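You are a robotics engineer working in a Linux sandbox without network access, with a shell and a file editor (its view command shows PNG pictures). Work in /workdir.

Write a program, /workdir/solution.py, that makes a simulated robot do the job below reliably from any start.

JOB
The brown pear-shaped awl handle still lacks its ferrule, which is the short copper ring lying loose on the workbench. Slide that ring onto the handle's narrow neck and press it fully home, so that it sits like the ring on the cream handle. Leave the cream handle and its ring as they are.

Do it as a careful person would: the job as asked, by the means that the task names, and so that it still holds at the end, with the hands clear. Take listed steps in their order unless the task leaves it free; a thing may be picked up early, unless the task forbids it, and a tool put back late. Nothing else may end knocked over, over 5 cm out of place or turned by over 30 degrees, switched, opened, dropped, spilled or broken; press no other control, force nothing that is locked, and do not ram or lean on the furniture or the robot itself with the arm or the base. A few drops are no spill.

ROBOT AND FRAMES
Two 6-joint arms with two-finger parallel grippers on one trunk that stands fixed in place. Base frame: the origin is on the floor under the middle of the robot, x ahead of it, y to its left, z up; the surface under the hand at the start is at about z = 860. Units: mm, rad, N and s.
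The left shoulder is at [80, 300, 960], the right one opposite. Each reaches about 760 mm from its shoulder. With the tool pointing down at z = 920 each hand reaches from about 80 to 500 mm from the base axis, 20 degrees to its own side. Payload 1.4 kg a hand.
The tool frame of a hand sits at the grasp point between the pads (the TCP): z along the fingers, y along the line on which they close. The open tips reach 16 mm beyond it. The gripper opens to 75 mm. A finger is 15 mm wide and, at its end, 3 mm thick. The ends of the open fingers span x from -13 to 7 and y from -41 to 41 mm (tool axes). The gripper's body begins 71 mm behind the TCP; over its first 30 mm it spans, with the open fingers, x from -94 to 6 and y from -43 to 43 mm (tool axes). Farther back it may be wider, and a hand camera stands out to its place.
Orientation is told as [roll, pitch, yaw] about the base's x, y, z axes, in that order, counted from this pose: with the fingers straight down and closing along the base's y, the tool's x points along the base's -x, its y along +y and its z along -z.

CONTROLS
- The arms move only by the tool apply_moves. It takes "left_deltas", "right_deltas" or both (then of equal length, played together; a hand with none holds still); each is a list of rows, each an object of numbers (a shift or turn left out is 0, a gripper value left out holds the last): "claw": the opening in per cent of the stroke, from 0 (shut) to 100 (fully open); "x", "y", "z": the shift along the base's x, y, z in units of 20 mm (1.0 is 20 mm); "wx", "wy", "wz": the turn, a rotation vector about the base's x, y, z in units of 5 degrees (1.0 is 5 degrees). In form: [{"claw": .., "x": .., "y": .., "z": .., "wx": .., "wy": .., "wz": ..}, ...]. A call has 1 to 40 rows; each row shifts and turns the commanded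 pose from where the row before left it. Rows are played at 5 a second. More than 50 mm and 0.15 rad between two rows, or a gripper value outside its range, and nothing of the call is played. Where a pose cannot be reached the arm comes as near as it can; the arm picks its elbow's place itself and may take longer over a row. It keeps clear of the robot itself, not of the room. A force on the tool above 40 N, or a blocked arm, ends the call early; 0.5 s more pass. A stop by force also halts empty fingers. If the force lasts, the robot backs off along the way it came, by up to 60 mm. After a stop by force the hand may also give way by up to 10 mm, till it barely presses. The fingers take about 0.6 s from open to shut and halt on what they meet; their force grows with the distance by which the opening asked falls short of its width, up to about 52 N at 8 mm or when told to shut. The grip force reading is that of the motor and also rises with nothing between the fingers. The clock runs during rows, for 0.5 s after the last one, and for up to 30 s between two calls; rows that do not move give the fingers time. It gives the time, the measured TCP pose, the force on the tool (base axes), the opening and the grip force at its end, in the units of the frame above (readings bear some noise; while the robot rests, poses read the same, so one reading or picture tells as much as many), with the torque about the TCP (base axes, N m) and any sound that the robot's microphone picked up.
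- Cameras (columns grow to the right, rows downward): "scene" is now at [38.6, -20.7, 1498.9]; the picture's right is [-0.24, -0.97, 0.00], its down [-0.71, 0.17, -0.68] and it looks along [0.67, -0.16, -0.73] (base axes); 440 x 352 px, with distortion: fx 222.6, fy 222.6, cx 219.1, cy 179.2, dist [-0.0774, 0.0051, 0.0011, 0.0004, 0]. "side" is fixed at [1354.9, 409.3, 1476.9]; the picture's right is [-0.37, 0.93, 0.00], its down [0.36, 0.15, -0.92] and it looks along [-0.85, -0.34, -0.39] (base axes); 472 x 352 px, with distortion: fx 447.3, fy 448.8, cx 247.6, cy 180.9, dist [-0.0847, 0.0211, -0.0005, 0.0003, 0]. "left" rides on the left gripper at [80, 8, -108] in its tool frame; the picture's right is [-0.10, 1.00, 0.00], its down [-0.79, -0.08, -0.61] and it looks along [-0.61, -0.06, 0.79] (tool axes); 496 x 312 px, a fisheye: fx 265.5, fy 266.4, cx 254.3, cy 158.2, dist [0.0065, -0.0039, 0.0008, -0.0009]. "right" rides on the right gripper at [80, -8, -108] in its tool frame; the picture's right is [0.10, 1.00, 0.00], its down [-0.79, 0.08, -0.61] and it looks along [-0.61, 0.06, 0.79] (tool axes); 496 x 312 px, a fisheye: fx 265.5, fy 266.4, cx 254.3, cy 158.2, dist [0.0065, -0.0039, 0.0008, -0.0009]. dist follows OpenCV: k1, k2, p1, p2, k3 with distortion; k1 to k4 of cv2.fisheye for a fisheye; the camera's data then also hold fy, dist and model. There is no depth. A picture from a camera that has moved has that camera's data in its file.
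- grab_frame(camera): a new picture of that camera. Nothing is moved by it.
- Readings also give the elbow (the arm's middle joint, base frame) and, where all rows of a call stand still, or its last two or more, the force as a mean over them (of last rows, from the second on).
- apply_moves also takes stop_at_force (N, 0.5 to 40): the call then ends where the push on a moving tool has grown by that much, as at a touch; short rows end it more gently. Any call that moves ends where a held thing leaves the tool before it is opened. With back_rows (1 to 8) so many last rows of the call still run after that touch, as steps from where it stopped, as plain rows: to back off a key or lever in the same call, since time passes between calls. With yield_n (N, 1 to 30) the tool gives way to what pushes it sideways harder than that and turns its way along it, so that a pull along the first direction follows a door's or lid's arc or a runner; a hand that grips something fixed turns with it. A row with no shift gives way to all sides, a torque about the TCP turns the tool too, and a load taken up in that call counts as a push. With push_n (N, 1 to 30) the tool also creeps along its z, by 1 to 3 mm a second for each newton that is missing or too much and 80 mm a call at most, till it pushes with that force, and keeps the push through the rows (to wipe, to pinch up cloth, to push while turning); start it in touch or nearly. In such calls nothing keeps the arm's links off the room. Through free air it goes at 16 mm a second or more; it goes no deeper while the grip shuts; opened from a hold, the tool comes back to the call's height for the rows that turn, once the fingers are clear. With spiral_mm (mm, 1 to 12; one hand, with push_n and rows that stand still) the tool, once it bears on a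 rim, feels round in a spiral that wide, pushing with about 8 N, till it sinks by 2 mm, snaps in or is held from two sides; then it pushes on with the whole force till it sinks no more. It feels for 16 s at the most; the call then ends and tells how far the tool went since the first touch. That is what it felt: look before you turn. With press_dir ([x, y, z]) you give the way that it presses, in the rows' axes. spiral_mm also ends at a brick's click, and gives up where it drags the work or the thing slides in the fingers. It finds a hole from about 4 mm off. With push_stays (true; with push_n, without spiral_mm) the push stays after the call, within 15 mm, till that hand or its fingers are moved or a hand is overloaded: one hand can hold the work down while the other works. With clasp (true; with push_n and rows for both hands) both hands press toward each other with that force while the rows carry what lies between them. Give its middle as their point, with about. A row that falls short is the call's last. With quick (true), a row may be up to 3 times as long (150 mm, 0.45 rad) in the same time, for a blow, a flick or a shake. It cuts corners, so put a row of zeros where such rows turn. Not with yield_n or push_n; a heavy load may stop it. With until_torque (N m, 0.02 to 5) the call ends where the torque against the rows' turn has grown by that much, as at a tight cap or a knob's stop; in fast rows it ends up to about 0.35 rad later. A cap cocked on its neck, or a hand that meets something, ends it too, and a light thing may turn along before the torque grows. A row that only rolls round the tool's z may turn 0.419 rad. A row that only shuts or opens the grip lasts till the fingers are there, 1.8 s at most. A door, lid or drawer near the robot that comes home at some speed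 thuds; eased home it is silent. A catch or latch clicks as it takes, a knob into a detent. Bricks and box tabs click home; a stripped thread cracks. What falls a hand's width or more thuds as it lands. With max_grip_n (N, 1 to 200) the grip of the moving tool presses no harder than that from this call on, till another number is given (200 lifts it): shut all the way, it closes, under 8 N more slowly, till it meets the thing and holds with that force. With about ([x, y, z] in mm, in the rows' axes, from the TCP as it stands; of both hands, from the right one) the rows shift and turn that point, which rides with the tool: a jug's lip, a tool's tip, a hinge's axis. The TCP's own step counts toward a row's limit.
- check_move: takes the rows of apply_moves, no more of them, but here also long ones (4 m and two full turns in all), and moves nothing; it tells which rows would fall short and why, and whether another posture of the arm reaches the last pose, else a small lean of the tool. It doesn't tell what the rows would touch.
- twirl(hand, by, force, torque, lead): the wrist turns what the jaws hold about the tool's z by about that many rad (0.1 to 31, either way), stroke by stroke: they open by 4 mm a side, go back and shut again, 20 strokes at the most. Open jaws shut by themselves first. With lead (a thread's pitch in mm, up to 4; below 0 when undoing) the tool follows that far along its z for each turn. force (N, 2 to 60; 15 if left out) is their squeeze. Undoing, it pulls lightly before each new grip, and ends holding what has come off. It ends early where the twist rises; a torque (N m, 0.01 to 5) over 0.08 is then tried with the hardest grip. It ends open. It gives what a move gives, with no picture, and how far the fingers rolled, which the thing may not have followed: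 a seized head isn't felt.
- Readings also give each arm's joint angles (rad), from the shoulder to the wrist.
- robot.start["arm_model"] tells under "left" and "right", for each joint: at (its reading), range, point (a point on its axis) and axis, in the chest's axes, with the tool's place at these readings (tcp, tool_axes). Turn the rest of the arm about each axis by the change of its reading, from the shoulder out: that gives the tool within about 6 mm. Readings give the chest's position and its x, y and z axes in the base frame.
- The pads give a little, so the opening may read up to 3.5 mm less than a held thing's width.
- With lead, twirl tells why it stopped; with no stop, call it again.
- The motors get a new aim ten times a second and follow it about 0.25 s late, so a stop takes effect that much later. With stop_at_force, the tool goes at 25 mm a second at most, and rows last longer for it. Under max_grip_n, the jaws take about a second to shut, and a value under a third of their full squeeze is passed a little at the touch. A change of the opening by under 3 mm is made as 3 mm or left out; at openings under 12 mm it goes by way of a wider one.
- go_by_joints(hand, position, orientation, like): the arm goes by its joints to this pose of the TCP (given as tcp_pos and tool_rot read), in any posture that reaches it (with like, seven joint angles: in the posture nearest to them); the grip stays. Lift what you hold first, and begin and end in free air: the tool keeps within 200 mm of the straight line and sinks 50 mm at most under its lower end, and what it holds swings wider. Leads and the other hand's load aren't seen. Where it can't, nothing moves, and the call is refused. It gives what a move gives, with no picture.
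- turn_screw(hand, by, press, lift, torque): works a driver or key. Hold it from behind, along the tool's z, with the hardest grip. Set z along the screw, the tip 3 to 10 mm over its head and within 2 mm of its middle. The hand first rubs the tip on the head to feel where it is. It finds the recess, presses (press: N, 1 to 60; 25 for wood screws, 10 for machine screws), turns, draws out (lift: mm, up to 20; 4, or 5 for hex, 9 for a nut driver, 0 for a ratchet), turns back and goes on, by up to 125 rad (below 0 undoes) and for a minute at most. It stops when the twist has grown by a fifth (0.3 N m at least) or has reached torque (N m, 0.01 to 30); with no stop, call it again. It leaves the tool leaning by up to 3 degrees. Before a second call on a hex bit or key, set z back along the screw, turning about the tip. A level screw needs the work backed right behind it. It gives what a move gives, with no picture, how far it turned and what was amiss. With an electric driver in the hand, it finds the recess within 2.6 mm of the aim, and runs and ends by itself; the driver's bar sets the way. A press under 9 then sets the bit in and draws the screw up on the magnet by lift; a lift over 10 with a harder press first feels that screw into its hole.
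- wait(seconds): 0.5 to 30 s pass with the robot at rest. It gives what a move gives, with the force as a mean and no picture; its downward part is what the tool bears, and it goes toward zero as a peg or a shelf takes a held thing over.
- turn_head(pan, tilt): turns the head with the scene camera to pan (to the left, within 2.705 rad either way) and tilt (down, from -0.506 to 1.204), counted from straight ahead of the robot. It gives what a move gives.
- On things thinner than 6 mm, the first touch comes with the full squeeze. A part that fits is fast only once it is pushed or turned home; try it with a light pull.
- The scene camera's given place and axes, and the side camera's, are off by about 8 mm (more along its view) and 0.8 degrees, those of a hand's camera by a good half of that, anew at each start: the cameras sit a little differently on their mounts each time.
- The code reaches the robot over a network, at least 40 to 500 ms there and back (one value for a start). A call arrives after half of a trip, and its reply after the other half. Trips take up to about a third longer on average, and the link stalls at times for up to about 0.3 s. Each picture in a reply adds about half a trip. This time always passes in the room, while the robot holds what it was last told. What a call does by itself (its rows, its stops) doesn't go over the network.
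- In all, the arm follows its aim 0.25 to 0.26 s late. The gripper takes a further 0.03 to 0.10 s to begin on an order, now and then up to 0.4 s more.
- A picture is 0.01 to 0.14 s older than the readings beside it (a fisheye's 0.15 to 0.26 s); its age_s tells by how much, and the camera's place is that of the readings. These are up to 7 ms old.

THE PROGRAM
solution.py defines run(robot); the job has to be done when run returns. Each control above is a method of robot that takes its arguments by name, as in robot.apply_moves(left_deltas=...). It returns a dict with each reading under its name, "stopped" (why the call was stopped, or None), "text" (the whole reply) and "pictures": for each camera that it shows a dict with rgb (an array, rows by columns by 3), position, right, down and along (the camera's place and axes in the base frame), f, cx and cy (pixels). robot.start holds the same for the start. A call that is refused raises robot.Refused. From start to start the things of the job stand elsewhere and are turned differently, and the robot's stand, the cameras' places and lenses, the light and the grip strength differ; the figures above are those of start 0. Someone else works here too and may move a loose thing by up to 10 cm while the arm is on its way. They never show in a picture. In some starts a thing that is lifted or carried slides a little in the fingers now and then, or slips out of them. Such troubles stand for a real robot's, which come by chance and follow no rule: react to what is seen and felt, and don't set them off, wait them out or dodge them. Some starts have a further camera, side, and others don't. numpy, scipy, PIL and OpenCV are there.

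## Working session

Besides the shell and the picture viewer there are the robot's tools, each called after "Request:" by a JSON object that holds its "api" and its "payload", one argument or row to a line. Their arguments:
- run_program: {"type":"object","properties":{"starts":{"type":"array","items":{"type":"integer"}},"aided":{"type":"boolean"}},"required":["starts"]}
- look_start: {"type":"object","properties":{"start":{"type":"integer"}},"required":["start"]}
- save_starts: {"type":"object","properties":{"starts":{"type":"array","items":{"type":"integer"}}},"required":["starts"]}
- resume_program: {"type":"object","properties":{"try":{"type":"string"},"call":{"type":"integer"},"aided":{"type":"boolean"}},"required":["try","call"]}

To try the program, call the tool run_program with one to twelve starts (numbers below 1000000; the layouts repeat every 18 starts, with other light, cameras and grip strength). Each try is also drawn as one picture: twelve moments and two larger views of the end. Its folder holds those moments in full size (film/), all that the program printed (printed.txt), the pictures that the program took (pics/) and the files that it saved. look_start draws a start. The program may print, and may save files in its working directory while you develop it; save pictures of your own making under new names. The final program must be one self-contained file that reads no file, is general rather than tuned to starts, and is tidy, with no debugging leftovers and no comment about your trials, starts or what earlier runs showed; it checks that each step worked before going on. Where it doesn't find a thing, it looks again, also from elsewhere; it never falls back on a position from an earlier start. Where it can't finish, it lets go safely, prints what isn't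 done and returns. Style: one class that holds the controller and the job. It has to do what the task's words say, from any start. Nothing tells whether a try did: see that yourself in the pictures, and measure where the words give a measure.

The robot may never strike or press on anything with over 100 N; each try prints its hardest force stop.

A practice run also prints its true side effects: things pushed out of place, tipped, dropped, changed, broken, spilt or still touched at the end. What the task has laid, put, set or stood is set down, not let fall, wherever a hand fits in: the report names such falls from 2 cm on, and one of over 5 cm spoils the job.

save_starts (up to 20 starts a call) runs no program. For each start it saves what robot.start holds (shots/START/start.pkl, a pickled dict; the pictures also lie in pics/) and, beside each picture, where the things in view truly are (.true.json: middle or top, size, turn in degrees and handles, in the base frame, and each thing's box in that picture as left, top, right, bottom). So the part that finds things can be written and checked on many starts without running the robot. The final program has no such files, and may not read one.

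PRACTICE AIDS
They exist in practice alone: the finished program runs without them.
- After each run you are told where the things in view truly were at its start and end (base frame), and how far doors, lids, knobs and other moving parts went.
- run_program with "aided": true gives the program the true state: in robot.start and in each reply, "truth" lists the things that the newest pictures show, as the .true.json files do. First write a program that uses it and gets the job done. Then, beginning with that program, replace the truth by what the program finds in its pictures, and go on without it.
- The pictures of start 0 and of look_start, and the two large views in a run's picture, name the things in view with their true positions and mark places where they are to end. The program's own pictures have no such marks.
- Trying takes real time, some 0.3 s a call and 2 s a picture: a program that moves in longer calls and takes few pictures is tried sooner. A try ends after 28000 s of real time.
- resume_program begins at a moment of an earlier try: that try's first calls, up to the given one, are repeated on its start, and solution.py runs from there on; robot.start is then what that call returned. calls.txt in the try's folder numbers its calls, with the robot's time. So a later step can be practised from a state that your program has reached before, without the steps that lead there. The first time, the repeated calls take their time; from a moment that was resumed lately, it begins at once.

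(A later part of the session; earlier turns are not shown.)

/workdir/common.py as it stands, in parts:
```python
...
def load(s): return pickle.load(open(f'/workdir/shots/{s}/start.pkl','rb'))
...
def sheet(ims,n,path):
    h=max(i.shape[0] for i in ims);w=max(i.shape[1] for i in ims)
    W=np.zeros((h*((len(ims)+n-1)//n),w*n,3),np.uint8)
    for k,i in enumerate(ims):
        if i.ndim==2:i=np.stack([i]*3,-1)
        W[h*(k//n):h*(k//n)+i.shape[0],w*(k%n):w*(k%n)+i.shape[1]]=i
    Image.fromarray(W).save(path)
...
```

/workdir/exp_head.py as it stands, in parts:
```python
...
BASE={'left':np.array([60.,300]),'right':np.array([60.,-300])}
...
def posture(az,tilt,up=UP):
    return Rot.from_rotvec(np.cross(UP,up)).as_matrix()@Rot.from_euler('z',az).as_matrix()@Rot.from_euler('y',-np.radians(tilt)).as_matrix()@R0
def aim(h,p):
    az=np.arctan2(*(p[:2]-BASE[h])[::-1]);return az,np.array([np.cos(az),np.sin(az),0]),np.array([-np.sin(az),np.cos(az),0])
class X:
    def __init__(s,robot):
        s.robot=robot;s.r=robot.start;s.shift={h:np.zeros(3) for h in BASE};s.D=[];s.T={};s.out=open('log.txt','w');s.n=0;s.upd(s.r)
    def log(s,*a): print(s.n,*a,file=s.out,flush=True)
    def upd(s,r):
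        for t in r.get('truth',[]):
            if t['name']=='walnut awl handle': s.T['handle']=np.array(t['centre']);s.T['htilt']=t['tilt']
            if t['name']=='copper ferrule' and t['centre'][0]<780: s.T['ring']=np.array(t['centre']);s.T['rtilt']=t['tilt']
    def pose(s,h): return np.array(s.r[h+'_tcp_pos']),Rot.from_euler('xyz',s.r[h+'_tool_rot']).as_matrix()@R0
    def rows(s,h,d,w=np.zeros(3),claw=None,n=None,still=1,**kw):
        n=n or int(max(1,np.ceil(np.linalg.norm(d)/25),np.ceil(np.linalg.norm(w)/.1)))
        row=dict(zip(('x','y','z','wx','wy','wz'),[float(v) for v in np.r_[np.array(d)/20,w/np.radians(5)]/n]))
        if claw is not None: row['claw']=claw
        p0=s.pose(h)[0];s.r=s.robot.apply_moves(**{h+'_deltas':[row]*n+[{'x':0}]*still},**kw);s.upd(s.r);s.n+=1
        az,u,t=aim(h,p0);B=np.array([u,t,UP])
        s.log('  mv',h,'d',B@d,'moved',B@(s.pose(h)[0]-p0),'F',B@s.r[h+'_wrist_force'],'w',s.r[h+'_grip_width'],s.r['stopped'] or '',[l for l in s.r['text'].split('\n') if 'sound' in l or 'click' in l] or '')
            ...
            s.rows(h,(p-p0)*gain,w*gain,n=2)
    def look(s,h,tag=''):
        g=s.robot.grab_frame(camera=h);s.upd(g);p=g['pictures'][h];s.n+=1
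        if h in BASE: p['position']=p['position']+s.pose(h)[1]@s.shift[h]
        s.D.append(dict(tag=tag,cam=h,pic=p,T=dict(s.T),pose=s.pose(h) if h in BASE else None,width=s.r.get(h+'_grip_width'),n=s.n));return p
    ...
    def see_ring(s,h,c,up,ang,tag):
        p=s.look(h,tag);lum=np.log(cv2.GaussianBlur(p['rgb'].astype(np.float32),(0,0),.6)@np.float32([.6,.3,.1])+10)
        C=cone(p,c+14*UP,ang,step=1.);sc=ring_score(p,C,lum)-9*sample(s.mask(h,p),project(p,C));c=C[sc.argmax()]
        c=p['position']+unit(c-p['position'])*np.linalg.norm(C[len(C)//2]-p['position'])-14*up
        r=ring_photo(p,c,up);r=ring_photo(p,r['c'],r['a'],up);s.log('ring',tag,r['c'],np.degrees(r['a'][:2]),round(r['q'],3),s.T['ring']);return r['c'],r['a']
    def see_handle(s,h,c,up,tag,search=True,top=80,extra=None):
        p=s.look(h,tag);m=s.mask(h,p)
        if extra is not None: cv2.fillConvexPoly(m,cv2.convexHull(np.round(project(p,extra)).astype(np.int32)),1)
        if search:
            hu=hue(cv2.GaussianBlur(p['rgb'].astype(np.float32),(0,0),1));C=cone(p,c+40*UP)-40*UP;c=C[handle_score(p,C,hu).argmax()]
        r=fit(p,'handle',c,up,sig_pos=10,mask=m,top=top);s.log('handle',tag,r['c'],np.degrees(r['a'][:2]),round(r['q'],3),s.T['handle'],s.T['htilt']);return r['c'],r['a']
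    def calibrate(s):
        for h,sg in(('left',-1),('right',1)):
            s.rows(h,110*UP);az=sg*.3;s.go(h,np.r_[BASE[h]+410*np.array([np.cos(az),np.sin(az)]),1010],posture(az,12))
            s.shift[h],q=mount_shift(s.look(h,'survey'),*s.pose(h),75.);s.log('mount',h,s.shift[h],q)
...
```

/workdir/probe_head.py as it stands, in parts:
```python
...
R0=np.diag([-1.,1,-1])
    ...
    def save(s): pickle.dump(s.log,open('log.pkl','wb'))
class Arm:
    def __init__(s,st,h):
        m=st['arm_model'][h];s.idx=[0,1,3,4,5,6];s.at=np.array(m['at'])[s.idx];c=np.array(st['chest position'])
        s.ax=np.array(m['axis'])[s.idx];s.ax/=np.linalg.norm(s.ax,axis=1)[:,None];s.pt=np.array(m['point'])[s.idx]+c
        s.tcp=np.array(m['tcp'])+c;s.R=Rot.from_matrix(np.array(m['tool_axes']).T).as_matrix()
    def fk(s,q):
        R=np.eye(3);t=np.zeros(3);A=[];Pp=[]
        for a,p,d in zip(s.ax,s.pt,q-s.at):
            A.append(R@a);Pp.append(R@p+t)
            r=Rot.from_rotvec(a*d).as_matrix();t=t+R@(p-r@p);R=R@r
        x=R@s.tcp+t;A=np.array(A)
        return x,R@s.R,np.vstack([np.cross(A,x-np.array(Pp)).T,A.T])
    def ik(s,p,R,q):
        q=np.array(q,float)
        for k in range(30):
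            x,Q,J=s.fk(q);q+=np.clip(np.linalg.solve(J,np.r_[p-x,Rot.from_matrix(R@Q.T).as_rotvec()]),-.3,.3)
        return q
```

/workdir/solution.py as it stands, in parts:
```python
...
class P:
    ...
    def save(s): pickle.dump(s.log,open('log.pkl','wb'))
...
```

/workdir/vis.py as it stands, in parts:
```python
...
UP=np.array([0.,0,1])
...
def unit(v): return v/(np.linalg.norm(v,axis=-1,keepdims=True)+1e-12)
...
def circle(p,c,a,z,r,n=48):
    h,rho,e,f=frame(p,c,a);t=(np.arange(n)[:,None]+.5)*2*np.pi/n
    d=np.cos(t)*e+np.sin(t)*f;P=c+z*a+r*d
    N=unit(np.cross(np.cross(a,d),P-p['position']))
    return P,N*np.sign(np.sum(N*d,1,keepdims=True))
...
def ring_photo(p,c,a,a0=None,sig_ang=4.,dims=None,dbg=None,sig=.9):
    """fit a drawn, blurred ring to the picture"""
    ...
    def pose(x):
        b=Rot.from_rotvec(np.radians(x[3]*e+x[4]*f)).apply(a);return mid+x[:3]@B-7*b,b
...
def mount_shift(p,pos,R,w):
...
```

```bash
cd /workdir && cat > t_fric.py <<'EOF'
from common import *
from probe_head import *
np.set_printoptions(suppress=True,precision=1,linewidth=200)
st=load(7);ims=[]
for run in('013_start7','013_start24'):
  L=pickle.load(open(f'runs/{run}/log.pkl','rb'))
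  for h in('right','left'):
    A=Arm(st,h);rows=[];qp=None
    for hh,p,R,r in L:
        if hh!=h: continue
        q=np.array(r[h+'_joint angles'])[A.idx];pm=np.array(r[h+'_tcp_pos']);Rm=Rot.from_euler('xyz',r[h+'_tool_rot']).as_matrix()@R0
        qm=A.ik(pm,Rm,q);qc=A.ik(p,R,q);J=A.fk(qm)[2];tau=-(J[:3].T@np.array(r[h+'_wrist_force'])/1000+J[3:].T@np.array(r[h+'_moment']))
        if qp is not None: rows.append(np.r_[qm-qp,qc-qm,tau/1000,qm-q]*1000)
        qp=qm
    M=np.array(rows)[2:-1];print(run,h,'q offs',M[:,18:].mean(0),M[:,18:].std(0))
    for j in range(6):
        mv,lag,tau=M[:,j],M[:,6+j],M[:,12+j];k=np.polyfit(lag,tau,1)
        print(j,'K %.0f'%(k[0]*1000),'res %.1f'%(np.std(tau-np.polyval(k,lag))/k[0]),'lag+ %.1f %.1f lag- %.1f %.1f still %d'%(lag[mv>8].mean(),lag[mv>8].std(),lag[mv<-8].mean(),lag[mv<-8].std(),(abs(mv)<2).sum()),'tau+ %.2f %.2f tau- %.2f %.2f'%(tau[mv>8].mean(),tau[mv>8].std(),tau[mv<-8].mean(),tau[mv<-8].std()))
        im=np.full((200,200,3),255,np.uint8);cv2.line(im,(100,0),(100,200),(200,200,200));cv2.line(im,(0,100),(200,100),(200,200,200))
        for a,b in zip(mv,lag): cv2.circle(im,(int(100+np.clip(a,-97,97)),int(100-2*b)),2,(0,0,0),-1)
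        cv2.rectangle(im,(0,0),(199,199),(0,0,255));ims.append(im)
sheet(ims,6,'pics/a.png')
EOF
python3 t_fric.py
```

```text
013_start7 right q offs [-0.3 -1.2  1.4 -0.1 -0.4 -0.1] [0.7 0.8 1.4 1.2 1.1 0.9]
0 K 29 res 8.0 lag+ 3.2 2.4 lag- -4.0 1.8 still 9 tau+ 0.22 0.22 tau- -0.15 0.24
1 K -32 res -18.0 lag+ 25.0 5.9 lag- -2.0 5.9 still 6 tau+ -0.76 0.57 tau- 0.27 0.50
2 K 80 res 13.2 lag+ -29.0 9.1 lag- -50.8 9.5 still 1 tau+ 1.17 0.76 tau- -1.54 0.75
3 K -92 res -8.8 lag+ 36.0 5.9 lag- 20.3 5.5 still 1 tau+ -1.14 0.65 tau- 0.96 0.62
4 K -0 res -209.8 lag+ 5.1 3.4 lag- -6.8 3.0 still 8 tau+ -0.00 0.08 tau- 0.01 0.10
5 K 7 res 6.6 lag+ 7.4 2.7 lag- -3.8 2.7 still 8 tau+ 0.05 0.06 tau- -0.05 0.03
013_start7 left q offs [ 0.6 -0.4  0.4  0.1  0.5  0.2] [0.6 0.9 1.7 1.6 1.2 0.8]
0 K 54 res 5.6 lag+ 5.3 1.4 lag- -2.6 1.4 still 6 tau+ 0.28 0.32 tau- -0.19 0.26
1 K -19 res -33.6 lag+ 12.6 4.9 lag- -16.1 2.5 still 5 tau+ -0.41 0.74 tau- 0.16 0.48
2 K 99 res 11.2 lag+ -11.1 6.5 lag- -30.1 8.9 still 0 tau+ 1.23 0.88 tau- -1.66 0.76
3 K -65 res -14.2 lag+ 31.3 6.6 lag- 13.5 6.6 still 2 tau+ -0.93 0.75 tau- 0.63 0.92
4 K 2 res 57.3 lag+ 5.0 2.9 lag- -5.1 2.4 still 6 tau+ -0.02 0.10 tau- -0.01 0.11
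5 K 8 res 4.5 lag+ 3.7 2.0 lag- -6.4 2.3 still 6 tau+ 0.05 0.03 tau- -0.05 0.03
013_start24 right q offs [-0.3 -1.1  1.  -0.1 -0.2 -0.3] [0.7 1.1 1.4 1.1 1.  0.8]
0 K 38 res 8.2 lag+ 1.8 2.2 lag- -4.9 2.0 still 6 tau+ 0.17 0.30 tau- -0.25 0.26
1 K -33 res -15.1 lag+ 28.1 4.9 lag- -0.3 3.6 still 4 tau+ -0.74 0.43 tau- 0.35 0.48
2 K 89 res 11.2 lag+ -29.1 7.1 lag- -52.3 7.5 still 1 tau+ 1.34 0.66 tau- -1.63 0.61
3 K -99 res -7.8 lag+ 34.9 5.3 lag- 18.7 5.8 still 2 tau+ -1.19 0.51 tau- 0.99 0.68
4 K -3 res -33.3 lag+ 3.2 3.1 lag- -6.9 2.6 still 5 tau+ -0.03 0.11 tau- 0.03 0.12
5 K 7 res 7.3 lag+ 6.7 2.6 lag- -5.2 2.3 still 7 tau+ 0.04 0.05 tau- -0.04 0.05
013_start24 left q offs [ 0.5 -0.4  0.2  0.5  0.5  0.3] [0.7 0.9 1.3 1.3 1.1 0.8]
0 K 46 res 7.7 lag+ 5.0 2.2 lag- -2.5 2.4 still 3 tau+ 0.23 0.37 tau- -0.26 0.28
1 K -25 res -21.5 lag+ 13.1 5.2 lag- -15.3 3.4 still 8 tau+ -0.45 0.62 tau- 0.21 0.50
2 K 97 res 9.7 lag+ -14.0 5.8 lag- -32.9 10.2 still 3 tau+ 1.39 0.37 tau- -1.57 0.76
3 K -66 res -13.3 lag+ 35.3 7.3 lag- 17.6 6.0 still 2 tau+ -0.96 0.87 tau- 0.65 0.74
4 K -0 res -230.9 lag+ 4.8 2.6 lag- -6.1 3.2 still 4 tau+ -0.01 0.12 tau- 0.01 0.11
5 K 7 res 6.3 lag+ 4.7 2.2 lag- -4.8 2.6 still 2 tau+ 0.03 0.04 tau- -0.05 0.03
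```

View /workdir/pics/a.png

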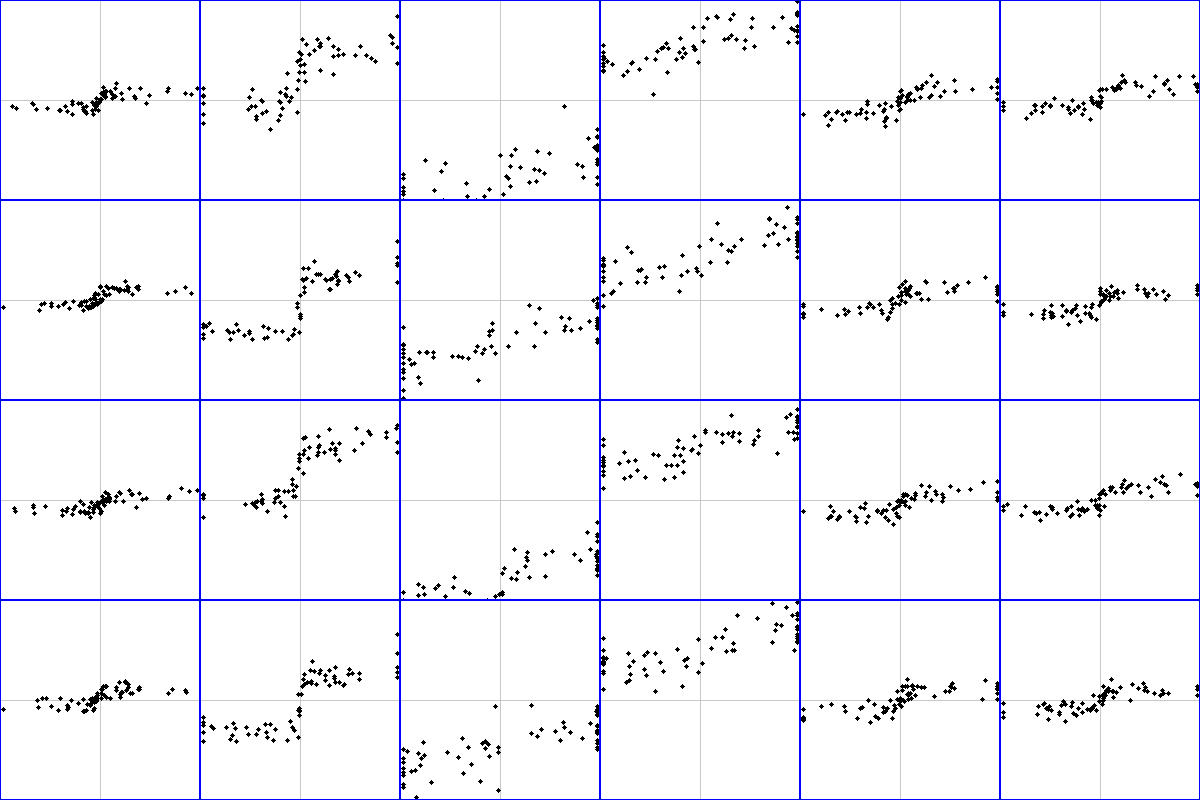

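```bash
cd /workdir && python3 - <<'EOF'
s=open('exp_head.py').read()
arm=open('probe_head.py').read();arm=arm[arm.index('class Arm'):]
s=s.replace("class X:",arm+"SLACK=np.array([3.5,14,10,8,5.5,5])/1000\nclass X:")
s=s.replace("s.n=0;s.upd(s.r)","s.n=0;s.upd(s.r);s.arm={h:Arm(s.r,h) for h in BASE};s.state={h:np.zeros(6) for h in BASE}")
s=s.replace("    def look(s,h","""    def joints(s,h): return s.arm[h].ik(*s.pose(h),np.array(s.r[h+'_joint angles'])[s.arm[h].idx])
    def step(s,h,d,w=np.zeros(3),n=None,extra=np.zeros(6),**kw):
        q=s.joints(h);p0,R=s.pose(h);A=s.arm[h];want=A.ik(p0+d,Rot.from_rotvec(w).as_matrix()@R,q)-q;J=A.fk(q)[2]
        lead=SLACK*np.tanh(want/.002);take=J@(lead-s.state[h])
        n=n or int(max(2,np.ceil(np.linalg.norm(d)/20),np.ceil(np.linalg.norm(w)/.08)))
        V=[take]+[np.r_[d,w]/n]*n+([extra/2]*2 if extra.any() else [])+[np.zeros(6)]
        rows=[dict(zip(('x','y','z','wx','wy','wz'),map(float,np.r_[v[:3]/20,v[3:]/np.radians(5)]))) for v in V]
        s.r=s.robot.apply_moves(**{h+'_deltas':rows},**kw);s.upd(s.r);s.n+=1;got=s.joints(h)-q
        est=lead+want-got;k=np.clip(np.abs(got)/.006,0,1)*(np.sign(got)==np.sign(want))
        s.state[h]=np.clip(est,-1.5*SLACK,1.5*SLACK)*(1-k)+k*SLACK*np.sign(got)
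        az,u,t=aim(h,p0);B=np.array([u,t,UP])
        s.log('  st',h,'d',B@d,'err',B@(s.pose(h)[0]-p0-d),'want',want*1000,'got',got*1000,'F',B@s.r[h+'_wrist_force'])
    def to(s,h,p,R=None,**kw):
        p0,Ra=s.pose(h);s.step(h,p-p0,np.zeros(3) if R is None else Rot.from_matrix(R@Ra.T).as_rotvec(),**kw)
    def look(s,h""")
open('exp_head2.py','w').write(s)
EOF
cat > exp8.py <<'EOF'
def run(robot):
    s=X(robot);rng=np.random.default_rng(0)
    for h,c,tilt in(('right',np.array([480,-150,1000.]),25),):
        az,u,t=aim(h,c);s.step(h,np.array([0,0,130.]));R=posture(az,tilt);s.to(h,c,R);s.to(h,c,R)
        for k in range(30):
            m=rng.choice([2,5,12]);s.to(h,c+rng.uniform(-1,1,3)*m,R)
        s.log('taps')
        for k in range(12):
            s.to(h,c+8*UP,R);s.to(h,c+3*UP,R);s.to(h,c,R)
        s.log('sweeps')
        for k in range(8):
            s.step(h,5*t*(-1)**k)
EOF
cat vis.py exp_head2.py exp8.py > solution.py
```

```text
(no output)
```

Request:
{"api": "run_program", "payload": {
  "starts": [7],
  "aided": true
}}

```text
start 7: the program ran to its end; ended at 109 s after 77 calls; force stops 0; side effects: none; picture: runs/014_start7/film.png
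truly, at the start (base frame, mm): walnut awl handle middle [470.0, 42.0, 900.0], turned 167.0 degrees; caliper slider middle [606.0, -291.0, 864.0], slid to -0.0 (shut 0.0, open 120.0); sliding caliper middle [614.0, -230.0, 863.0], turned 90.0 degrees; copper ferrule middle [430.0, -50.0, 867.0], turned -90.0 degrees; half-inch copper pipe middle [665.0, -245.0, 868.0], turned -89.0 degrees; speed dial middle [582.0, 544.0, 967.0], turned to 0.0 degrees (shut 0.0, open 270.0); spindle gouge middle [761.0, 287.0, 877.0], turned -1.0 degrees; pencil middle [650.0, -80.0, 864.0], turned -5.0 degrees; steel awl shaft middle [719.0, -220.0, 862.0], turned 0.0 degrees; maple blank middle [650.0, 70.0, 880.0], turned 2.0 degrees; lathe switch middle [587.0, 592.0, 965.0], turned to -16.0 degrees (shut -16.0, open 16.0); parting tool middle [761.0, 219.0, 877.0], turned 1.0 degrees; roughing gouge middle [761.0, 355.0, 877.0], turned 2.0 degrees; steel awl shaft middle [770.0, -220.0, 862.0], turned -175.0 degrees; cherry blank middle [655.0, -5.0, 880.0], turned -3.0 degrees; round-nose scraper middle [761.0, 151.0, 877.0], turned -2.0 degrees
truly, at the end (base frame, mm): walnut awl handle middle [470.0, 42.0, 900.0], turned 167.0 degrees; copper ferrule middle [430.0, -50.0, 867.0], turned -90.0 degrees; sliding caliper middle [614.0, -230.0, 863.0], turned 90.0 degrees; pencil middle [650.0, -80.0, 864.0], turned -5.0 degrees; caliper slider middle [606.0, -291.0, 864.0], slid to -0.0 (shut 0.0, open 120.0); half-inch copper pipe middle [665.0, -245.0, 868.0], turned -89.0 degrees; cherry blank middle [655.0, -5.0, 880.0], turned -3.0 degrees; steel awl shaft middle [719.0, -220.0, 862.0], turned 0.0 degrees; maple blank middle [650.0, 70.0, 880.0], turned 2.0 degrees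; speed dial middle [582.0, 544.0, 967.0], turned to 0.0 degrees (shut 0.0, open 270.0); steel awl shaft middle [770.0, -220.0, 862.0], turned -175.0 degrees; spindle gouge middle [761.0, 287.0, 877.0], turned -1.0 degrees; lathe switch middle [587.0, 592.0, 965.0], turned to -16.0 degrees (shut -16.0, open 16.0); parting tool middle [761.0, 219.0, 877.0], turned 1.0 degrees; copper ferrule middle [810.0, -10.0, 933.0], turned -90.0 degrees; maple awl handle middle [810.0, -10.0, 900.0], turned -90.0 degrees
truly, parts that move: caliper slider slides from 0 (shut) to 120 (open) mm: -0 at the start, -0 to -0 on the way, -0 at the end; speed dial turns from 0 (shut) to 270 (open) degrees: 0 at the start, 0 to 0 on the way, 0 at the end; lathe switch turns from -16 (shut) to 16 (open) degrees: -16 at the start, -16 to -16 on the way, -16 at the end
```

```bash
cd /workdir && sed -E 's/ +/ /g; s/st right//; s/\[ /[/g; s/ \]/]/g' runs/014_start7/log.txt | python3 -c "
import sys,re
for l in sys.stdin:
    a=re.findall(r'\[([^]]*)\]',l)
    if len(a)<5: print(l.strip());continue
    f=lambda x,sl=slice(None):' '.join('%.0f'%float(v) for v in x.split()[sl])
    print(a[0],'| err',a[1],'|',f(a[2],slice(1,4)),'>',f(a[3],slice(1,4)))
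"
```

```text
0. 0. 130. | err 1.1 0.3 -1.4 | -15 -500 514 > -34 -470 483
81.4 151.5 -13.4 | err 0.6 -1.5 -9.2 | 17 48 -481 > 47 35 -465
-0.1 1.6 9.2 | err 2.1 0.2 3.3 | -29 14 -16 > -27 -1 -12
-11. -8.7 -14.9 | err 1.2 -0.6 1. | -47 125 -69 > -51 129 -78
11.8 12.2 11.7 | err -0.4 -0. -1.4 | 69 -149 88 > 73 -150 91
0.6 6.7 7.9 | err 1.5 0.2 2.3 | 4 -36 27 > 14 -60 42
-14.3 2.8 -21.1 | err -0.6 0.7 0.8 | -80 201 -122 > -91 216 -134
4.5 -2.1 11.4 | err -0.5 -0.6 -1.2 | 35 -97 71 > 32 -89 66
-0.5 -10.3 -11.1 | err -1.7 0.7 0.4 | -8 56 -49 > -8 52 -38
7.7 -0.2 11.4 | err 1.4 0.5 -0.1 | 33 -91 51 > 37 -96 51
-2. 1.2 1.5 | err -1. 0.5 0.5 | -6 2 5 > -7 0 11
2.8 -1.3 -3.5 | err 1.2 -0.4 0.7 | 7 5 -15 > 3 10 -25
-9.7 7.1 1. | err -1.1 -0.5 1.6 | -33 42 0 > -36 38 7
8.6 -3.9 2.1 | err 3.8 0.3 -0.3 | 39 -65 25 > 52 -82 25
-5.4 -3.6 -4.7 | err -0.3 2.1 0.7 | -24 54 -26 > -33 65 -35
-3.8 -3.6 9.4 | err 0.9 -0.8 1.1 | -2 -36 45 > -2 -41 45
1.5 4.1 -14.7 | err -0.3 -0.8 -0.6 | 0 58 -54 > -0 61 -55
4.3 -4.8 8.6 | err -0.2 0.8 -0.9 | 24 -69 44 > 24 -66 42
-12.9 2.4 -11.3 | err -0.1 0.5 0.2 | -66 140 -76 > -63 135 -71
15.9 -8.8 -2.6 | err 0.8 -2.4 -1. | 66 -85 16 > 76 -96 23
-7.5 8.1 7.7 | err -1.9 0.4 1.4 | -35 22 8 > -40 23 14
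2.5 4.3 -0.3 | err 2.8 -0.4 0.2 | 8 -10 -0 > 17 -23 -0
2.2 -4.7 -1.1 | err -2. 2.1 -0.3 | 13 -16 6 > 2 2 -2
2.2 -1.3 8.7 | err 0.2 -0.4 -0. | 18 -62 46 > 20 -64 47
-4.3 1.7 -3.3 | err -0.6 2. 1.5 | -23 47 -24 > -30 54 -29
4.9 -3.2 -0.1 | err 0.9 -1.1 -0.8 | 29 -43 20 > 33 -46 19
-4.8 3.6 5.1 | err 0. 1.1 -0.1 | -19 7 11 > -20 11 8
1. -1.3 -5.1 | err -0.1 -1.4 -0.4 | 2 17 -17 > 5 13 -13
-3.9 4.4 3. | err 0.5 0.4 2.1 | -19 17 -1 > -20 10 3
-5.6 8.4 5.1 | err -2.4 -0.6 -0.9 | -17 2 18 > -22 13 18
17.3 -23.6 0.7 | err 1.2 2. 0.3 | 79 -117 33 > 85 -128 38
-5.9 8.2 -14.3 | err -0.3 -0.4 2.2 | -41 119 -78 > -45 117 -76
7.5 8.9 -5.1 | err 0.4 -1.4 -1. | 36 -34 2 > 45 -46 12
33 taps
-10.7 -5.6 14.6 | err -1.2 1.5 -2.4 | -47 13 27 > -49 24 23
1.3 -1.5 -2.6 | err 2.2 -0.7 3.2 | -2 15 -18 > -5 10 -24
-2.2 0.7 -6.2 | err 0. 0.7 -1.8 | 1 20 -8 > -2 32 -18
-0. -0.7 9.8 | err 0.3 0.2 1.6 | 9 -53 46 > 12 -65 54
-0.3 -0.2 -6.6 | err -0.6 0.3 0.6 | -7 38 -30 > -16 49 -39
0.6 -0.3 -3.6 | err 0.7 0.8 -3.1 | 7 4 -4 > 16 0 -3
-0.7 -0.8 11.1 | err 0.6 -2. 4.5 | -3 -38 34 > -3 -56 45
-0.6 2. -9.5 | err -0.2 1.6 0.2 | -4 43 -33 > -7 46 -36
0.1 -1.6 -3.2 | err -0.2 -0.6 -3. | 0 12 -11 > -1 26 -22
0.2 0.6 11. | err -0.2 0.8 2.2 | 8 -55 46 > 12 -70 60
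0.2 -0.8 -7.2 | err -0. -0.7 0.5 | -8 41 -36 > -7 38 -33
0. 0.7 -3.5 | err 0.2 0.6 -1.8 | -3 18 -16 > -2 23 -21
-0.2 -0.6 9.8 | err -0.1 -0.6 -0.1 | 5 -47 40 > 8 -52 46
0.1 0.6 -4.9 | err -0.6 0.3 0.4 | -7 32 -27 > -18 46 -39
0.6 -0.3 -3.4 | err 0.4 -0. -0.6 | 8 1 -2 > 10 0 -3
-0.4 0. 8.6 | err 0. -0.9 1.5 | 5 -41 36 > 12 -60 53
-0. 0.9 -6.5 | err -0.6 0.1 0.7 | -12 45 -38 > -18 52 -43
0.6 -0.1 -3.7 | err 0.6 -0.3 -3.5 | 4 8 -8 > 8 15 -16
-0.6 0.3 11.5 | err 0.2 0.2 2.2 | 2 -49 43 > 3 -58 50
-0.2 -0.2 -7.2 | err -0.5 -0.5 2. | -5 36 -29 > -10 36 -28
0.5 0.5 -5. | err 0.2 -0.3 -1.1 | 3 15 -14 > 4 17 -16
-0.2 0.3 9.1 | err 0. -0.8 -0.6 | 5 -43 37 > 6 -43 37
-0. 0.8 -4.4 | err 0.1 0.7 0.5 | -5 26 -22 > -6 26 -22
-0.1 -0.7 -3.5 | err 0.1 -1. -1. | -1 16 -13 > -2 21 -18
-0.1 1. 9. | err -0.4 1.4 0.7 | 8 -47 40 > 4 -45 40
0.4 -1.4 -5.7 | err -0.2 -0.8 1.8 | -1 24 -21 > 0 15 -13
0.2 0.8 -4.8 | err -0. 0.8 -1. | -3 24 -21 > -2 25 -22
0. -0.8 9. | err 0.2 0.2 -0.9 | 5 -42 36 > 5 -40 32
-0.2 -0.2 -4.1 | err 0.7 0.4 2. | -5 23 -19 > -2 12 -12
-0.7 -0.4 -5. | err -0.2 0.4 -2.1 | -5 27 -20 > -4 32 -24
0.2 -0.4 10.1 | err -0.1 0.3 -1.1 | 5 -47 39 > 10 -51 43
0.1 -0.3 -3.9 | err 0.7 -0.4 0.9 | -9 30 -26 > -9 28 -28
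-0.7 0.4 -3.9 | err -0.1 -0.4 -1.7 | -2 18 -12 > -6 30 -23
0.1 0.4 9.7 | err 0.3 0.1 -0.3 | 10 -54 46 > 21 -71 60
-0.3 -0.1 -4.7 | err -1.4 0.1 0.2 | -15 43 -36 > -28 62 -48
1.4 -0.1 -3.2 | err 2.9 -0.3 0.5 | 10 -4 -1 > 22 -22 4
69 sweeps
-0. 5. 0. | err -1. -0.8 -0.1 | 0 -0 0 > 0 -1 5
-0. -5. 0. | err -0.2 2.4 0.1 | 0 -0 0 > -1 1 0
0. 5. 0. | err -0.1 -2.1 0. | 0 -0 0 > -2 2 -2
-0. -5. 0. | err -0.3 1.1 -0.8 | -0 0 -0 > -0 3 -1
0. 5. 0. | err 0.2 -0.2 -0.1 | 0 -0 -0 > -1 3 -4
-0.1 -5. 0. | err -1.2 0. -0.3 | -0 0 0 > 1 -2 7
0. 5. 0. | err 1.7 -1.1 -0.5 | 0 -0 0 > -0 4 -11
-0. -5. 0. | err 0.1 1.8 -0.2 | -0 0 0 > -1 2 -2
```

```bash
cd /workdir && python3 - <<'EOF'
from common import *
from probe_head import *
np.set_printoptions(suppress=True,precision=3,linewidth=200)
A=Arm(load(7),'right');q=np.array([0.681,0.798,0.93,0.942,1.552,-0.007]);p,R,J=A.fk(q);az,u,t=aim('right',p)
qc=A.ik(p-74.2*u-121*np.array([0,0,1]),Rot.from_rotvec(np.radians(24.4)*t).as_matrix()@R,q)
tau=-(J[:3].T@np.array([-3.0,-2.0,26.4])/1000+J[3:].T@np.array([.13,-.23,-.02]))
print(qc-q,tau,tau/(qc-q));print(J)
EOF
```

```text
[-0.     0.201  0.084  0.141  0.002 -0.001] [-0.168 13.631  7.978  1.268  0.079 -0.025] [10434.05     67.791    95.016     9.003    36.274    42.725]
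[[-336.074  -22.415 -165.634 -181.804  105.714  -28.222]
 [ 410.309  -18.163 -134.213 -147.316 -128.416   33.724]
 [   0.    -510.369 -321.329  -69.974   -2.528    0.569]
 [   0.      -0.63    -0.63    -0.63    -0.692    0.341]
 [   0.       0.777    0.777    0.777   -0.561    0.3  ]
 [   1.       0.      -0.      -0.      -0.454   -0.891]]
```

```bash
cd /workdir && python3 - <<'EOF'
s=open('exp_head2.py').read()
a=s.index('    def step(');b=s.index('    def to(')
s=s[:a]+'''    def step(s,h,d,w=np.zeros(3),n=None,push=0.,free=True,claw=None,keep=False,**kw):
        q=s.joints(h);p0,R=s.pose(h);A=s.arm[h];want=A.ik(p0+d,Rot.from_rotvec(w).as_matrix()@R,q)-q;J=A.fk(q)[2]
        load=-J[2]*push/1000/STIFF
        lead=SLACK*np.tanh((want+load)/.002)
        take=J@(lead-s.state[h])
        n=n or int(max(2,np.ceil(np.linalg.norm(d)/20),np.ceil(np.linalg.norm(w)/.08)))
        V=([take] if d.any() or w.any() else [])+[np.r_[d,w]/n]*n*int(d.any() or w.any())
        if push: V+=[(J@load+(0 if V else take))/3]*3
        V+=[np.zeros(6)]
        rows=[dict(zip(('x','y','z','wx','wy','wz'),map(float,np.r_[v[:3]/20,v[3:]/np.radians(5)]))) for v in V]
        if claw is not None: rows[0]['claw']=claw
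        s.r=s.robot.apply_moves(**{h+'_deltas':rows},**kw);s.upd(s.r);s.n+=1;got=s.joints(h)-q
        est=lead+load+want-got;k=np.clip(np.abs(got)/.006,0,1)*(np.sign(got)==np.sign(want))*.5*free
        s.state[h]=(np.clip(est,-1.5*SLACK,1.5*SLACK) if free else est)*(1-k)+k*SLACK*np.sign(got)
        az,u,t=aim(h,p0);B=np.array([u,t,UP])
        s.log('  st',h,'d',B@d,'err',B@(s.pose(h)[0]-p0-d),'want',want*1000,'got',got*1000,'F',B@s.r[h+'_wrist_force'])
'''+s[b:]
s=s.replace("SLACK=np.array([3.5,14,10,8,5.5,5])/1000","SLACK=np.array([4.5,13,9,7,5.5,5])/1000;STIFF=np.array([80.,80,80,10,10,10])")
a=s.index('    def calibrate(')
s=s[:a]+'''    def calibrate(s,hands=('right',)):
        for h in hands:
            sg=1 if h=='right' else -1
            s.step(h,110*UP);az=sg*.3;s.to(h,np.r_[BASE[h]+410*np.array([np.cos(az),np.sin(az)]),1010],posture(az,12))
            s.shift[h],q=mount_shift(s.look(h,'survey'),*s.pose(h),75.);s.log('mount',h,s.shift[h],q)
    def pick(s,tilt,gap=4.):
        h='right';c=s.T['ring']-7*UP;az,u,t=aim(h,c);up=UP
        s.to(h,c+125*UP-60*u,posture(az,tilt-10),claw=60);c,a=s.see_ring(h,c,up,8,'far');up=unit(up+2*a)
        for height in(50,18,6,0):
            R=posture(az,tilt,up);p=c+(gap+height)*up-2.5*u-R@TIP
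            s.to(h,p,R)
            if np.linalg.norm(s.pose(h)[0]-p)>1.5 and height<10: s.to(h,p,R)
            c,a=s.see_ring(h,c,up,5 if height>20 else 2,f'at{height}');up=unit(up+2*a)
        s.rows(h,np.zeros(3),claw=0,still=4);s.look(h,'shut')
        pos,R=s.pose(h);s.held=R.T@(c-pos)*[1,0,1];s.axis=unit(R.T@up*[1,0,1]);s.log('held',s.held,np.degrees(np.arctan2(-s.axis[0],-s.axis[2])))
        s.step(h,25*UP,n=3);s.look(h,'lifted');return up
'''
open('exp_head2.py','w').write(s)
EOF
cat > exp9.py <<'EOF'
def run(robot):
    s=X(robot);s.calibrate();h='right';tilt=30
    up=s.pick(tilt,5.)
    np.set_printoptions(precision=2)
    c=s.T['handle']-40*UP;az,u,t=aim(h,c);B=np.array([u,t,UP])
    s.step(h,85*UP)
    R=posture(az,tilt,up);s.to(h,c+115*UP-45*u-R@s.held,R)
    c,a=s.see_handle(h,c,up,'back');up=a
    def ring():
        pos,R=s.pose(h);return pos+R@s.held,R@s.axis
    def blob():
        b,x=ring();return np.vstack([circle(dict(position=b+[9,0,0]),b,x,z,10.,12)[0] for z in(-1,15)])
    def true(): return s.T['ring']-s.T['handle']-[0,0,47]
    def see(tag):
        nonlocal c,a,up
        c,a=s.see_handle(h,c,up,tag,False,extra=blob());up=unit(2*up+a);p=s.D[-1]['pic'];pos,R=s.pose(h)
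        r=ring_photo(p,*ring());s.held=.7*s.held+.3*R.T@(r['c']-pos)
        e=ring()[0]-c-80*a;v=unit(ring()[0]-p['position']);e2=e-v*e[2]/v[2]
        s.D[-1].update(c=c,a=a,ring=ring(),e2=e2,B=B,pos=pos);return e,e2
    R=posture(az,tilt,up);R=Rot.from_rotvec(np.cross(R@s.axis,up)).as_matrix()@R
    for hh in(15,8):
        s.to(h,c+(80+hh)*up-R@s.held,R);e,e2=see('hover')
    rng=np.random.default_rng(1);goal=s.pose(h)[0]-e;K=[]
    for k in range(36):
        lat=rng.uniform(-.5,.5);side=0
        s.to(h,goal+5*UP+t*(t@(s.pose(h)[0]-goal)),R,free=k==0)
        for j in range(4):
            e,e2=see(f'hover{k}');er=e@t-lat
            if abs(er)<.25 or j==3: break
            s.step(h,-(er+np.sign(er)*(.4 if side==np.sign(er) else 1.2))*t);side=np.sign(er)
        d=goal-1.*UP+u*rng.uniform(-.5,.5)-s.pose(h)[0];s.step(h,d-t*(d@t),free=False,n=3)
        e,e2=see(f'tap{k}');z=true()[2];pos=s.pose(h)[0];msg=('TAP',k,j,'pos',B@(pos-goal),'con',(B@e2)[:2],'vz %.1f'%e[2],'z',z,s.T['rtilt'],s.T['htilt'])
        if z==0: K.append(pos-e2);goal=np.mean(K[-4:],0)
        elif z>0 and not K: goal=goal-z*UP
        if z>=0:
            s.step(h,np.zeros(3),push=1.5,free=False);f,f2=see(f'push{k}');msg+=('->',B@(s.pose(h)[0]-pos),'con',(B@f2)[:2],'z',true()[2],s.T['htilt'])
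        else: f=e
        if true()[2]<-1:
            v=unit(ring()[0]-s.D[-1]['pic']['position']);msg+=('CAPT',B@(f+v*(true()[2]-f[2])/v[2]))
        s.log(*msg)
        if s.T['htilt']>10: break
    s.save()
EOF
cat vis.py exp_head2.py exp9.py > solution.py
```

```text
(no output)
```

Request:
{"api": "run_program", "payload": {
  "starts": [7],
  "aided": true
}}

```text
start 7: the program ran to its end; ended at 295 s after 342 calls; force stops 0; side effects: ferrule is still touched; picture: runs/015_start7/film.png
truly, at the start (base frame, mm): walnut awl handle middle [470.0, 42.0, 900.0], turned 167.0 degrees; caliper slider middle [606.0, -291.0, 864.0], slid to -0.0 (shut 0.0, open 120.0); sliding caliper middle [614.0, -230.0, 863.0], turned 90.0 degrees; copper ferrule middle [430.0, -50.0, 867.0], turned -90.0 degrees; half-inch copper pipe middle [665.0, -245.0, 868.0], turned -89.0 degrees; speed dial middle [582.0, 544.0, 967.0], turned to 0.0 degrees (shut 0.0, open 270.0); spindle gouge middle [761.0, 287.0, 877.0], turned -1.0 degrees; pencil middle [650.0, -80.0, 864.0], turned -5.0 degrees; steel awl shaft middle [719.0, -220.0, 862.0], turned 0.0 degrees; maple blank middle [650.0, 70.0, 880.0], turned 2.0 degrees; lathe switch middle [587.0, 592.0, 965.0], turned to -16.0 degrees (shut -16.0, open 16.0); parting tool middle [761.0, 219.0, 877.0], turned 1.0 degrees; roughing gouge middle [761.0, 355.0, 877.0], turned 2.0 degrees; steel awl shaft middle [770.0, -220.0, 862.0], turned -175.0 degrees; cherry blank middle [655.0, -5.0, 880.0], turned -3.0 degrees; round-nose scraper middle [761.0, 151.0, 877.0], turned -2.0 degrees
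truly, at the end (base frame, mm): walnut awl handle middle [471.0, 41.0, 900.0], turned 167.0 degrees; copper ferrule middle [470.0, 40.0, 940.0], turned -82.0 degrees; maple blank middle [650.0, 70.0, 880.0], turned 2.0 degrees; cherry blank middle [655.0, -5.0, 880.0], turned -3.0 degrees; pencil middle [650.0, -80.0, 864.0], turned -5.0 degrees; speed dial middle [582.0, 544.0, 967.0], turned to 0.0 degrees (shut 0.0, open 270.0); spindle gouge middle [761.0, 287.0, 877.0], turned -1.0 degrees; sliding caliper middle [614.0, -230.0, 863.0], turned 90.0 degrees; round-nose scraper middle [761.0, 151.0, 877.0], turned -2.0 degrees; parting tool middle [761.0, 219.0, 877.0], turned 1.0 degrees; copper ferrule middle [810.0, -10.0, 933.0], turned -90.0 degrees; maple awl handle middle [810.0, -10.0, 900.0], turned -90.0 degrees; half-inch copper pipe middle [665.0, -245.0, 868.0], turned -89.0 degrees; lathe switch middle [587.0, 592.0, 965.0], turned to -16.0 degrees (shut -16.0, open 16.0); steel awl shaft middle [719.0, -220.0, 862.0], turned 0.0 degrees; caliper slider middle [606.0, -291.0, 864.0], slid to -0.0 (shut 0.0, open 120.0)
truly, parts that move: caliper slider slides from 0 (shut) to 120 (open) mm: -0 at the start, -0 to -0 on the way, -0 at the end; speed dial turns from 0 (shut) to 270 (open) degrees: 0 at the start, 0 to 0 on the way, 0 at the end; lathe switch turns from -16 (shut) to 16 (open) degrees: -16 at the start, -16 to -16 on the way, -16 at the end
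```

```bash
cd /workdir && grep -E "TAP|PRESS|held" runs/015_start7/log.txt | sed -E 's/ +/ /g; s/\[ /[/g; s/ \]/]/g'
```

```text
15 held [5.3 0. 17.7] 30.181117225411242
36 TAP 0 3 pos [0.67 1.95 1.05] con [3.93 0.25] vz 1.6 z 0.0 2 0 -> [0.05 0.22 -0.5] con [3.72 0.43] z 0.0 0
42 TAP 1 0 pos [2.41 -0.18 0.4] con [2.83 0.06] vz 2.7 z 0.0 2 0 -> [0.09 -0.2 -0.9] con [2.38 -0.07] z 0.0 0
48 TAP 2 0 pos [1.75 -0.64 0.2] con [1.81 0.5] vz 2.0 z 0.0 2 0 -> [1.5 -0.08 -1.1] con [1.9 0.48] z 0.0 1
58 TAP 3 2 pos [0.09 1.79 0.23] con [-0.98 1.19] vz 2.0 z 0.0 3 0 -> [0.04 -1.2 -1.2] con [-1.11 1.13] z 0.0 1
66 TAP 4 1 pos [0.48 -0.85 -0.12] con [0.2 0.76] vz 1.1 z 0.0 3 0 -> [0.1 0.44 -0.7] con [0.61 0.49] z 0.0 0
78 TAP 5 3 pos [0.79 -0.04 0.02] con [-0.48 0.87] vz 1.5 z 0.0 3 1 -> [-1.42 0.01 -1.] con [-0.55 0.86] z 0.0 1
90 TAP 6 3 pos [1.13 -0.59 0.13] con [0.71 -0.25] vz 1.0 z 0.0 3 0 -> [-0.17 0.27 -1.2] con [1.4 -0.41] z 0.0 0
96 TAP 7 0 pos [0.04 1.05 0.5] con [0.35 -0.15] vz 1.8 z 0.0 3 1 -> [0.44 -0.1 -1.1] con [-0.84 -0.19] z 0.0 1
102 TAP 8 0 pos [0.41 1.62 -0.1] con [0.16 0.36] vz 1.9 z 0.0 3 0 -> [0.1 0.44 -1.1] con [0.04 0.31] z 0.0 0
110 TAP 9 1 pos [0.67 0.13 0.05] con [-0.54 0.06] vz 1.2 z 0.0 3 1 -> [3.07 0.56 -0.5] con [0.37 -0.07] z 0.0 4
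120 TAP 10 3 pos [-0.29 1.17 -3.4] con [-5.14 0.69] vz -2.9 z -3.0 4 1 CAPT [-0.99 1.07 -3.]
132 TAP 11 3 pos [1.39 -2.44 -0.1] con [1.65 -0.01] vz 1.9 z 0.0 3 0 -> [-0.93 0.91 -0.8] con [1.43 -0.37] z 0.0 1
138 TAP 12 0 pos [1.12 -0.53 -0.1] con [0.25 1.15] vz 1.6 z 0.0 3 0 -> [0.08 -0.06 -0.9] con [1.07 1.18] z 0.0 0
146 TAP 13 1 pos [-0.42 -0.34 0.1] con [0.35 0.69] vz 2.1 z 0.0 2 0 -> [-0.18 0.41 -1.6] con [-0.03 0.77] z 0.0 0
152 TAP 14 0 pos [1.81 0.72 0.25] con [2.89 -0.14] vz 2.3 z 0.0 2 0 -> [1.09 0.52 -1.4] con [2.49 -0.27] z 0.0 1
160 TAP 15 1 pos [1.18 0.22 -0.4] con [0.57 0.3] vz 1.3 z 0.0 3 0 -> [-0.19 1.33 -0.8] con [0.4 0.37] z 0.0 0
166 TAP 16 0 pos [1.83 1.87 0.97] con [3.52 0.53] vz 2.9 z 0.0 3 0 -> [0.01 -0.14 -2.] con [2.03 0.47] z 0.0 0
170 TAP 17 0 pos [0.34 0.62 -5.68] con [-7.61 -0.26] vz -3.5 z -5.0 4 0 CAPT [-0.63 0.36 -5.]
178 TAP 18 1 pos [1.05 -1.02 1.52] con [2.72 -0.22] vz 3.6 z 2.0 3 0 -> [-1. 0.83 -2.6] con [-1.06 -0.39] z 0.0 0
190 TAP 19 3 pos [-0.33 -0.65 0.62] con [0.05 0.27] vz 1.7 z 1.0 2 0 -> [-0.06 -0.08 -1.6] con [-0.79 0.34] z 0.0 0
202 TAP 20 3 pos [-0.79 1.3 -0.38] con [-0.68 0.66] vz 1.2 z 0.0 2 0 -> [0.37 -0.96 -0.9] con [-0.11 0.72] z 0.0 1
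212 TAP 21 2 pos [-0.04 -1.05 0.08] con [0.16 0.27] vz 0.9 z 0.0 3 0 -> [-3.25 -0.15 -5.8] con [-8.28 -0.02] z -6.0 2 CAPT [0.04 0.74 -6.]
224 TAP 22 3 pos [0.93 0.6 -0.12] con [-0.24 0.72] vz 1.0 z 0.0 3 0 -> [-2.14 -1.47 -0.8] con [0.48 0.73] z 0.0 2
230 TAP 23 0 pos [0.43 -1.06 2.38] con [4.05 0.8] vz 4.8 z 3.0 4 0 -> [-2.54 -0.23 -2.6] con [-2.26 0.23] z 1.0 0
236 TAP 24 0 pos [-0.3 -1.62 3.48] con [5.17 0.09] vz 5.6 z 4.0 3 0 -> [-2.43 -0.57 -4.3] con [-3.42 -0.47] z 1.0 0
248 TAP 25 3 pos [2.46 0.76 -0.82] con [0.66 0.5] vz 2.3 z 0.0 3 0 -> [-0.08 -0.72 -0.6] con [1.82 0.66] z 0.0 0
260 TAP 26 3 pos [2.28 -0.83 -0.15] con [2.36 -0.5] vz 1.7 z 0.0 3 0 -> [-0.17 -0.51 -0.7] con [2.1 -0.37] z 0.0 0
266 TAP 27 0 pos [2.78 -1.52 -0.33] con [0.29 -0.39] vz 1.3 z 0.0 2 2 -> [-1.77 -0.09 -0.7] con [-0.5 -0.85] z 0.0 1
278 TAP 28 3 pos [0.55 0.1 -0.55] con [1. -0.17] vz 1.8 z 0.0 3 0 -> [-0.41 -0.18 -0.5] con [0.4 0.47] z 0.0 0
284 TAP 29 0 pos [1.07 -0.5 -0.02] con [2.24 0.78] vz 1.7 z 0.0 2 0 -> [-0.11 0.49 -1.] con [2.82 0.4] z 0.0 0
290 TAP 30 0 pos [1.56 0.38 0.47] con [1.24 0.] vz 1.4 z 0.0 3 1 -> [-0.61 0.51 -1.1] con [0.74 -0.09] z 0.0 0
298 TAP 31 1 pos [2.4 2.08 0.32] con [2.52 0.38] vz 1.4 z 0.0 3 0 -> [-0.19 -1.01 -1.2] con [2.71 0.21] z 0.0 0
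310 TAP 32 3 pos [2.45 0.15 0.25] con [2.79 0.9] vz 2.1 z 0.0 2 0 -> [-0.05 0.56 -1.1] con [3.3 0.7] z 0.0 0
322 TAP 33 3 pos [1.13 0.13 -0.12] con [0.75 -0.04] vz 1.8 z 0.0 3 0 -> [-1.14 0.82 -1.1] con [-0.09 0.64] z 0.0 0
330 TAP 34 1 pos [0.32 -0.36 -0.27] con [0.11 0.21] vz 1.0 z 0.0 4 0 -> [-0.31 0.26 -0.4] con [0.71 0.37] z 0.0 0
342 TAP 35 3 pos [0.45 0.03 0.12] con [0.52 0.47] vz 1.3 z 0.0 3 0 -> [-3.96 -0.22 -7.2] con [-10.32 -0.08] z -7.0 2 CAPT [-0.8 0.79 -7.]
```

```bash
cd /workdir && python3 - <<'EOF'
s=open('exp_head2.py').read()
s=s.replace("take=J@(lead-s.state[h])","take=J@(lead+load*keep-s.state[h])").replace("if push: V+=","if push and not keep: V+=").replace("lead=SLACK*np.tanh((want+load)/.002)","lead=SLACK*np.tanh((want+load*(not d.any()))/.002)")
open('exp_head2.py','w').write(s)
s=open('exp9.py').read()
s=s[:s.index("    rng=np.random")]+'''    rng=np.random.default_rng(1);alpha=np.radians(13)
    Rl=Rot.from_rotvec(-alpha*t).as_matrix()@R
    def put(target,Q,**kw): s.to(h,target-Q@s.held,Q,**kw)
    for k in range(24):
        top=c+80*a
        if k: s.step(h,(5-true()[2])*UP,free=False)
        put(top+6*UP-5*u,Rl)
        for j in range(5):
            e,e2=see(f'hover{k}');v=unit(ring()[0]-s.D[-1]['pic']['position']);e=e+v*(true()[2]-e[2])*.0
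            er=e-(3.*UP-4.5*u);nrm=np.cross(v,t)
            if abs(er@t)<.6 and abs(er@nrm)<.8 and abs(er@v)<2: break
            if j<4: s.step(h,-er-np.sign(er@t)*t*(abs(er@t)>.4)*.8)
        z0=true()[2];d=(-.5*UP+2.5*u)-e;s.step(h,d-t*(d@t),free=False,n=4)
        f,f2=see(f'swept{k}');msg=('TAP',k,j,'from',B@e,z0,'swept',B@f,true()[2],s.T['htilt'])
        s.step(h,np.zeros(3),push=1.5,free=False);f,f2=see(f'push{k}');msg+=('push',true()[2],s.T['htilt'])
        pos,Q=s.pose(h);put(ring()[0]-1.*u,R,push=1.5,keep=True,free=False,n=5);f,f2=see(f'turn{k}');msg+=('turn',B@f,true()[2],s.T['htilt'],s.T['rtilt'])
        if true()[2]<-1: msg+=('CAPT',)
        s.log(*msg)
        if s.T['htilt']>12: break
    s.save()
'''
s=s.replace("precision=2","precision=1")
open('exp10.py','w').write(s)
EOF
cat vis.py exp_head2.py exp10.py > solution.py
```

```text
(no output)
```

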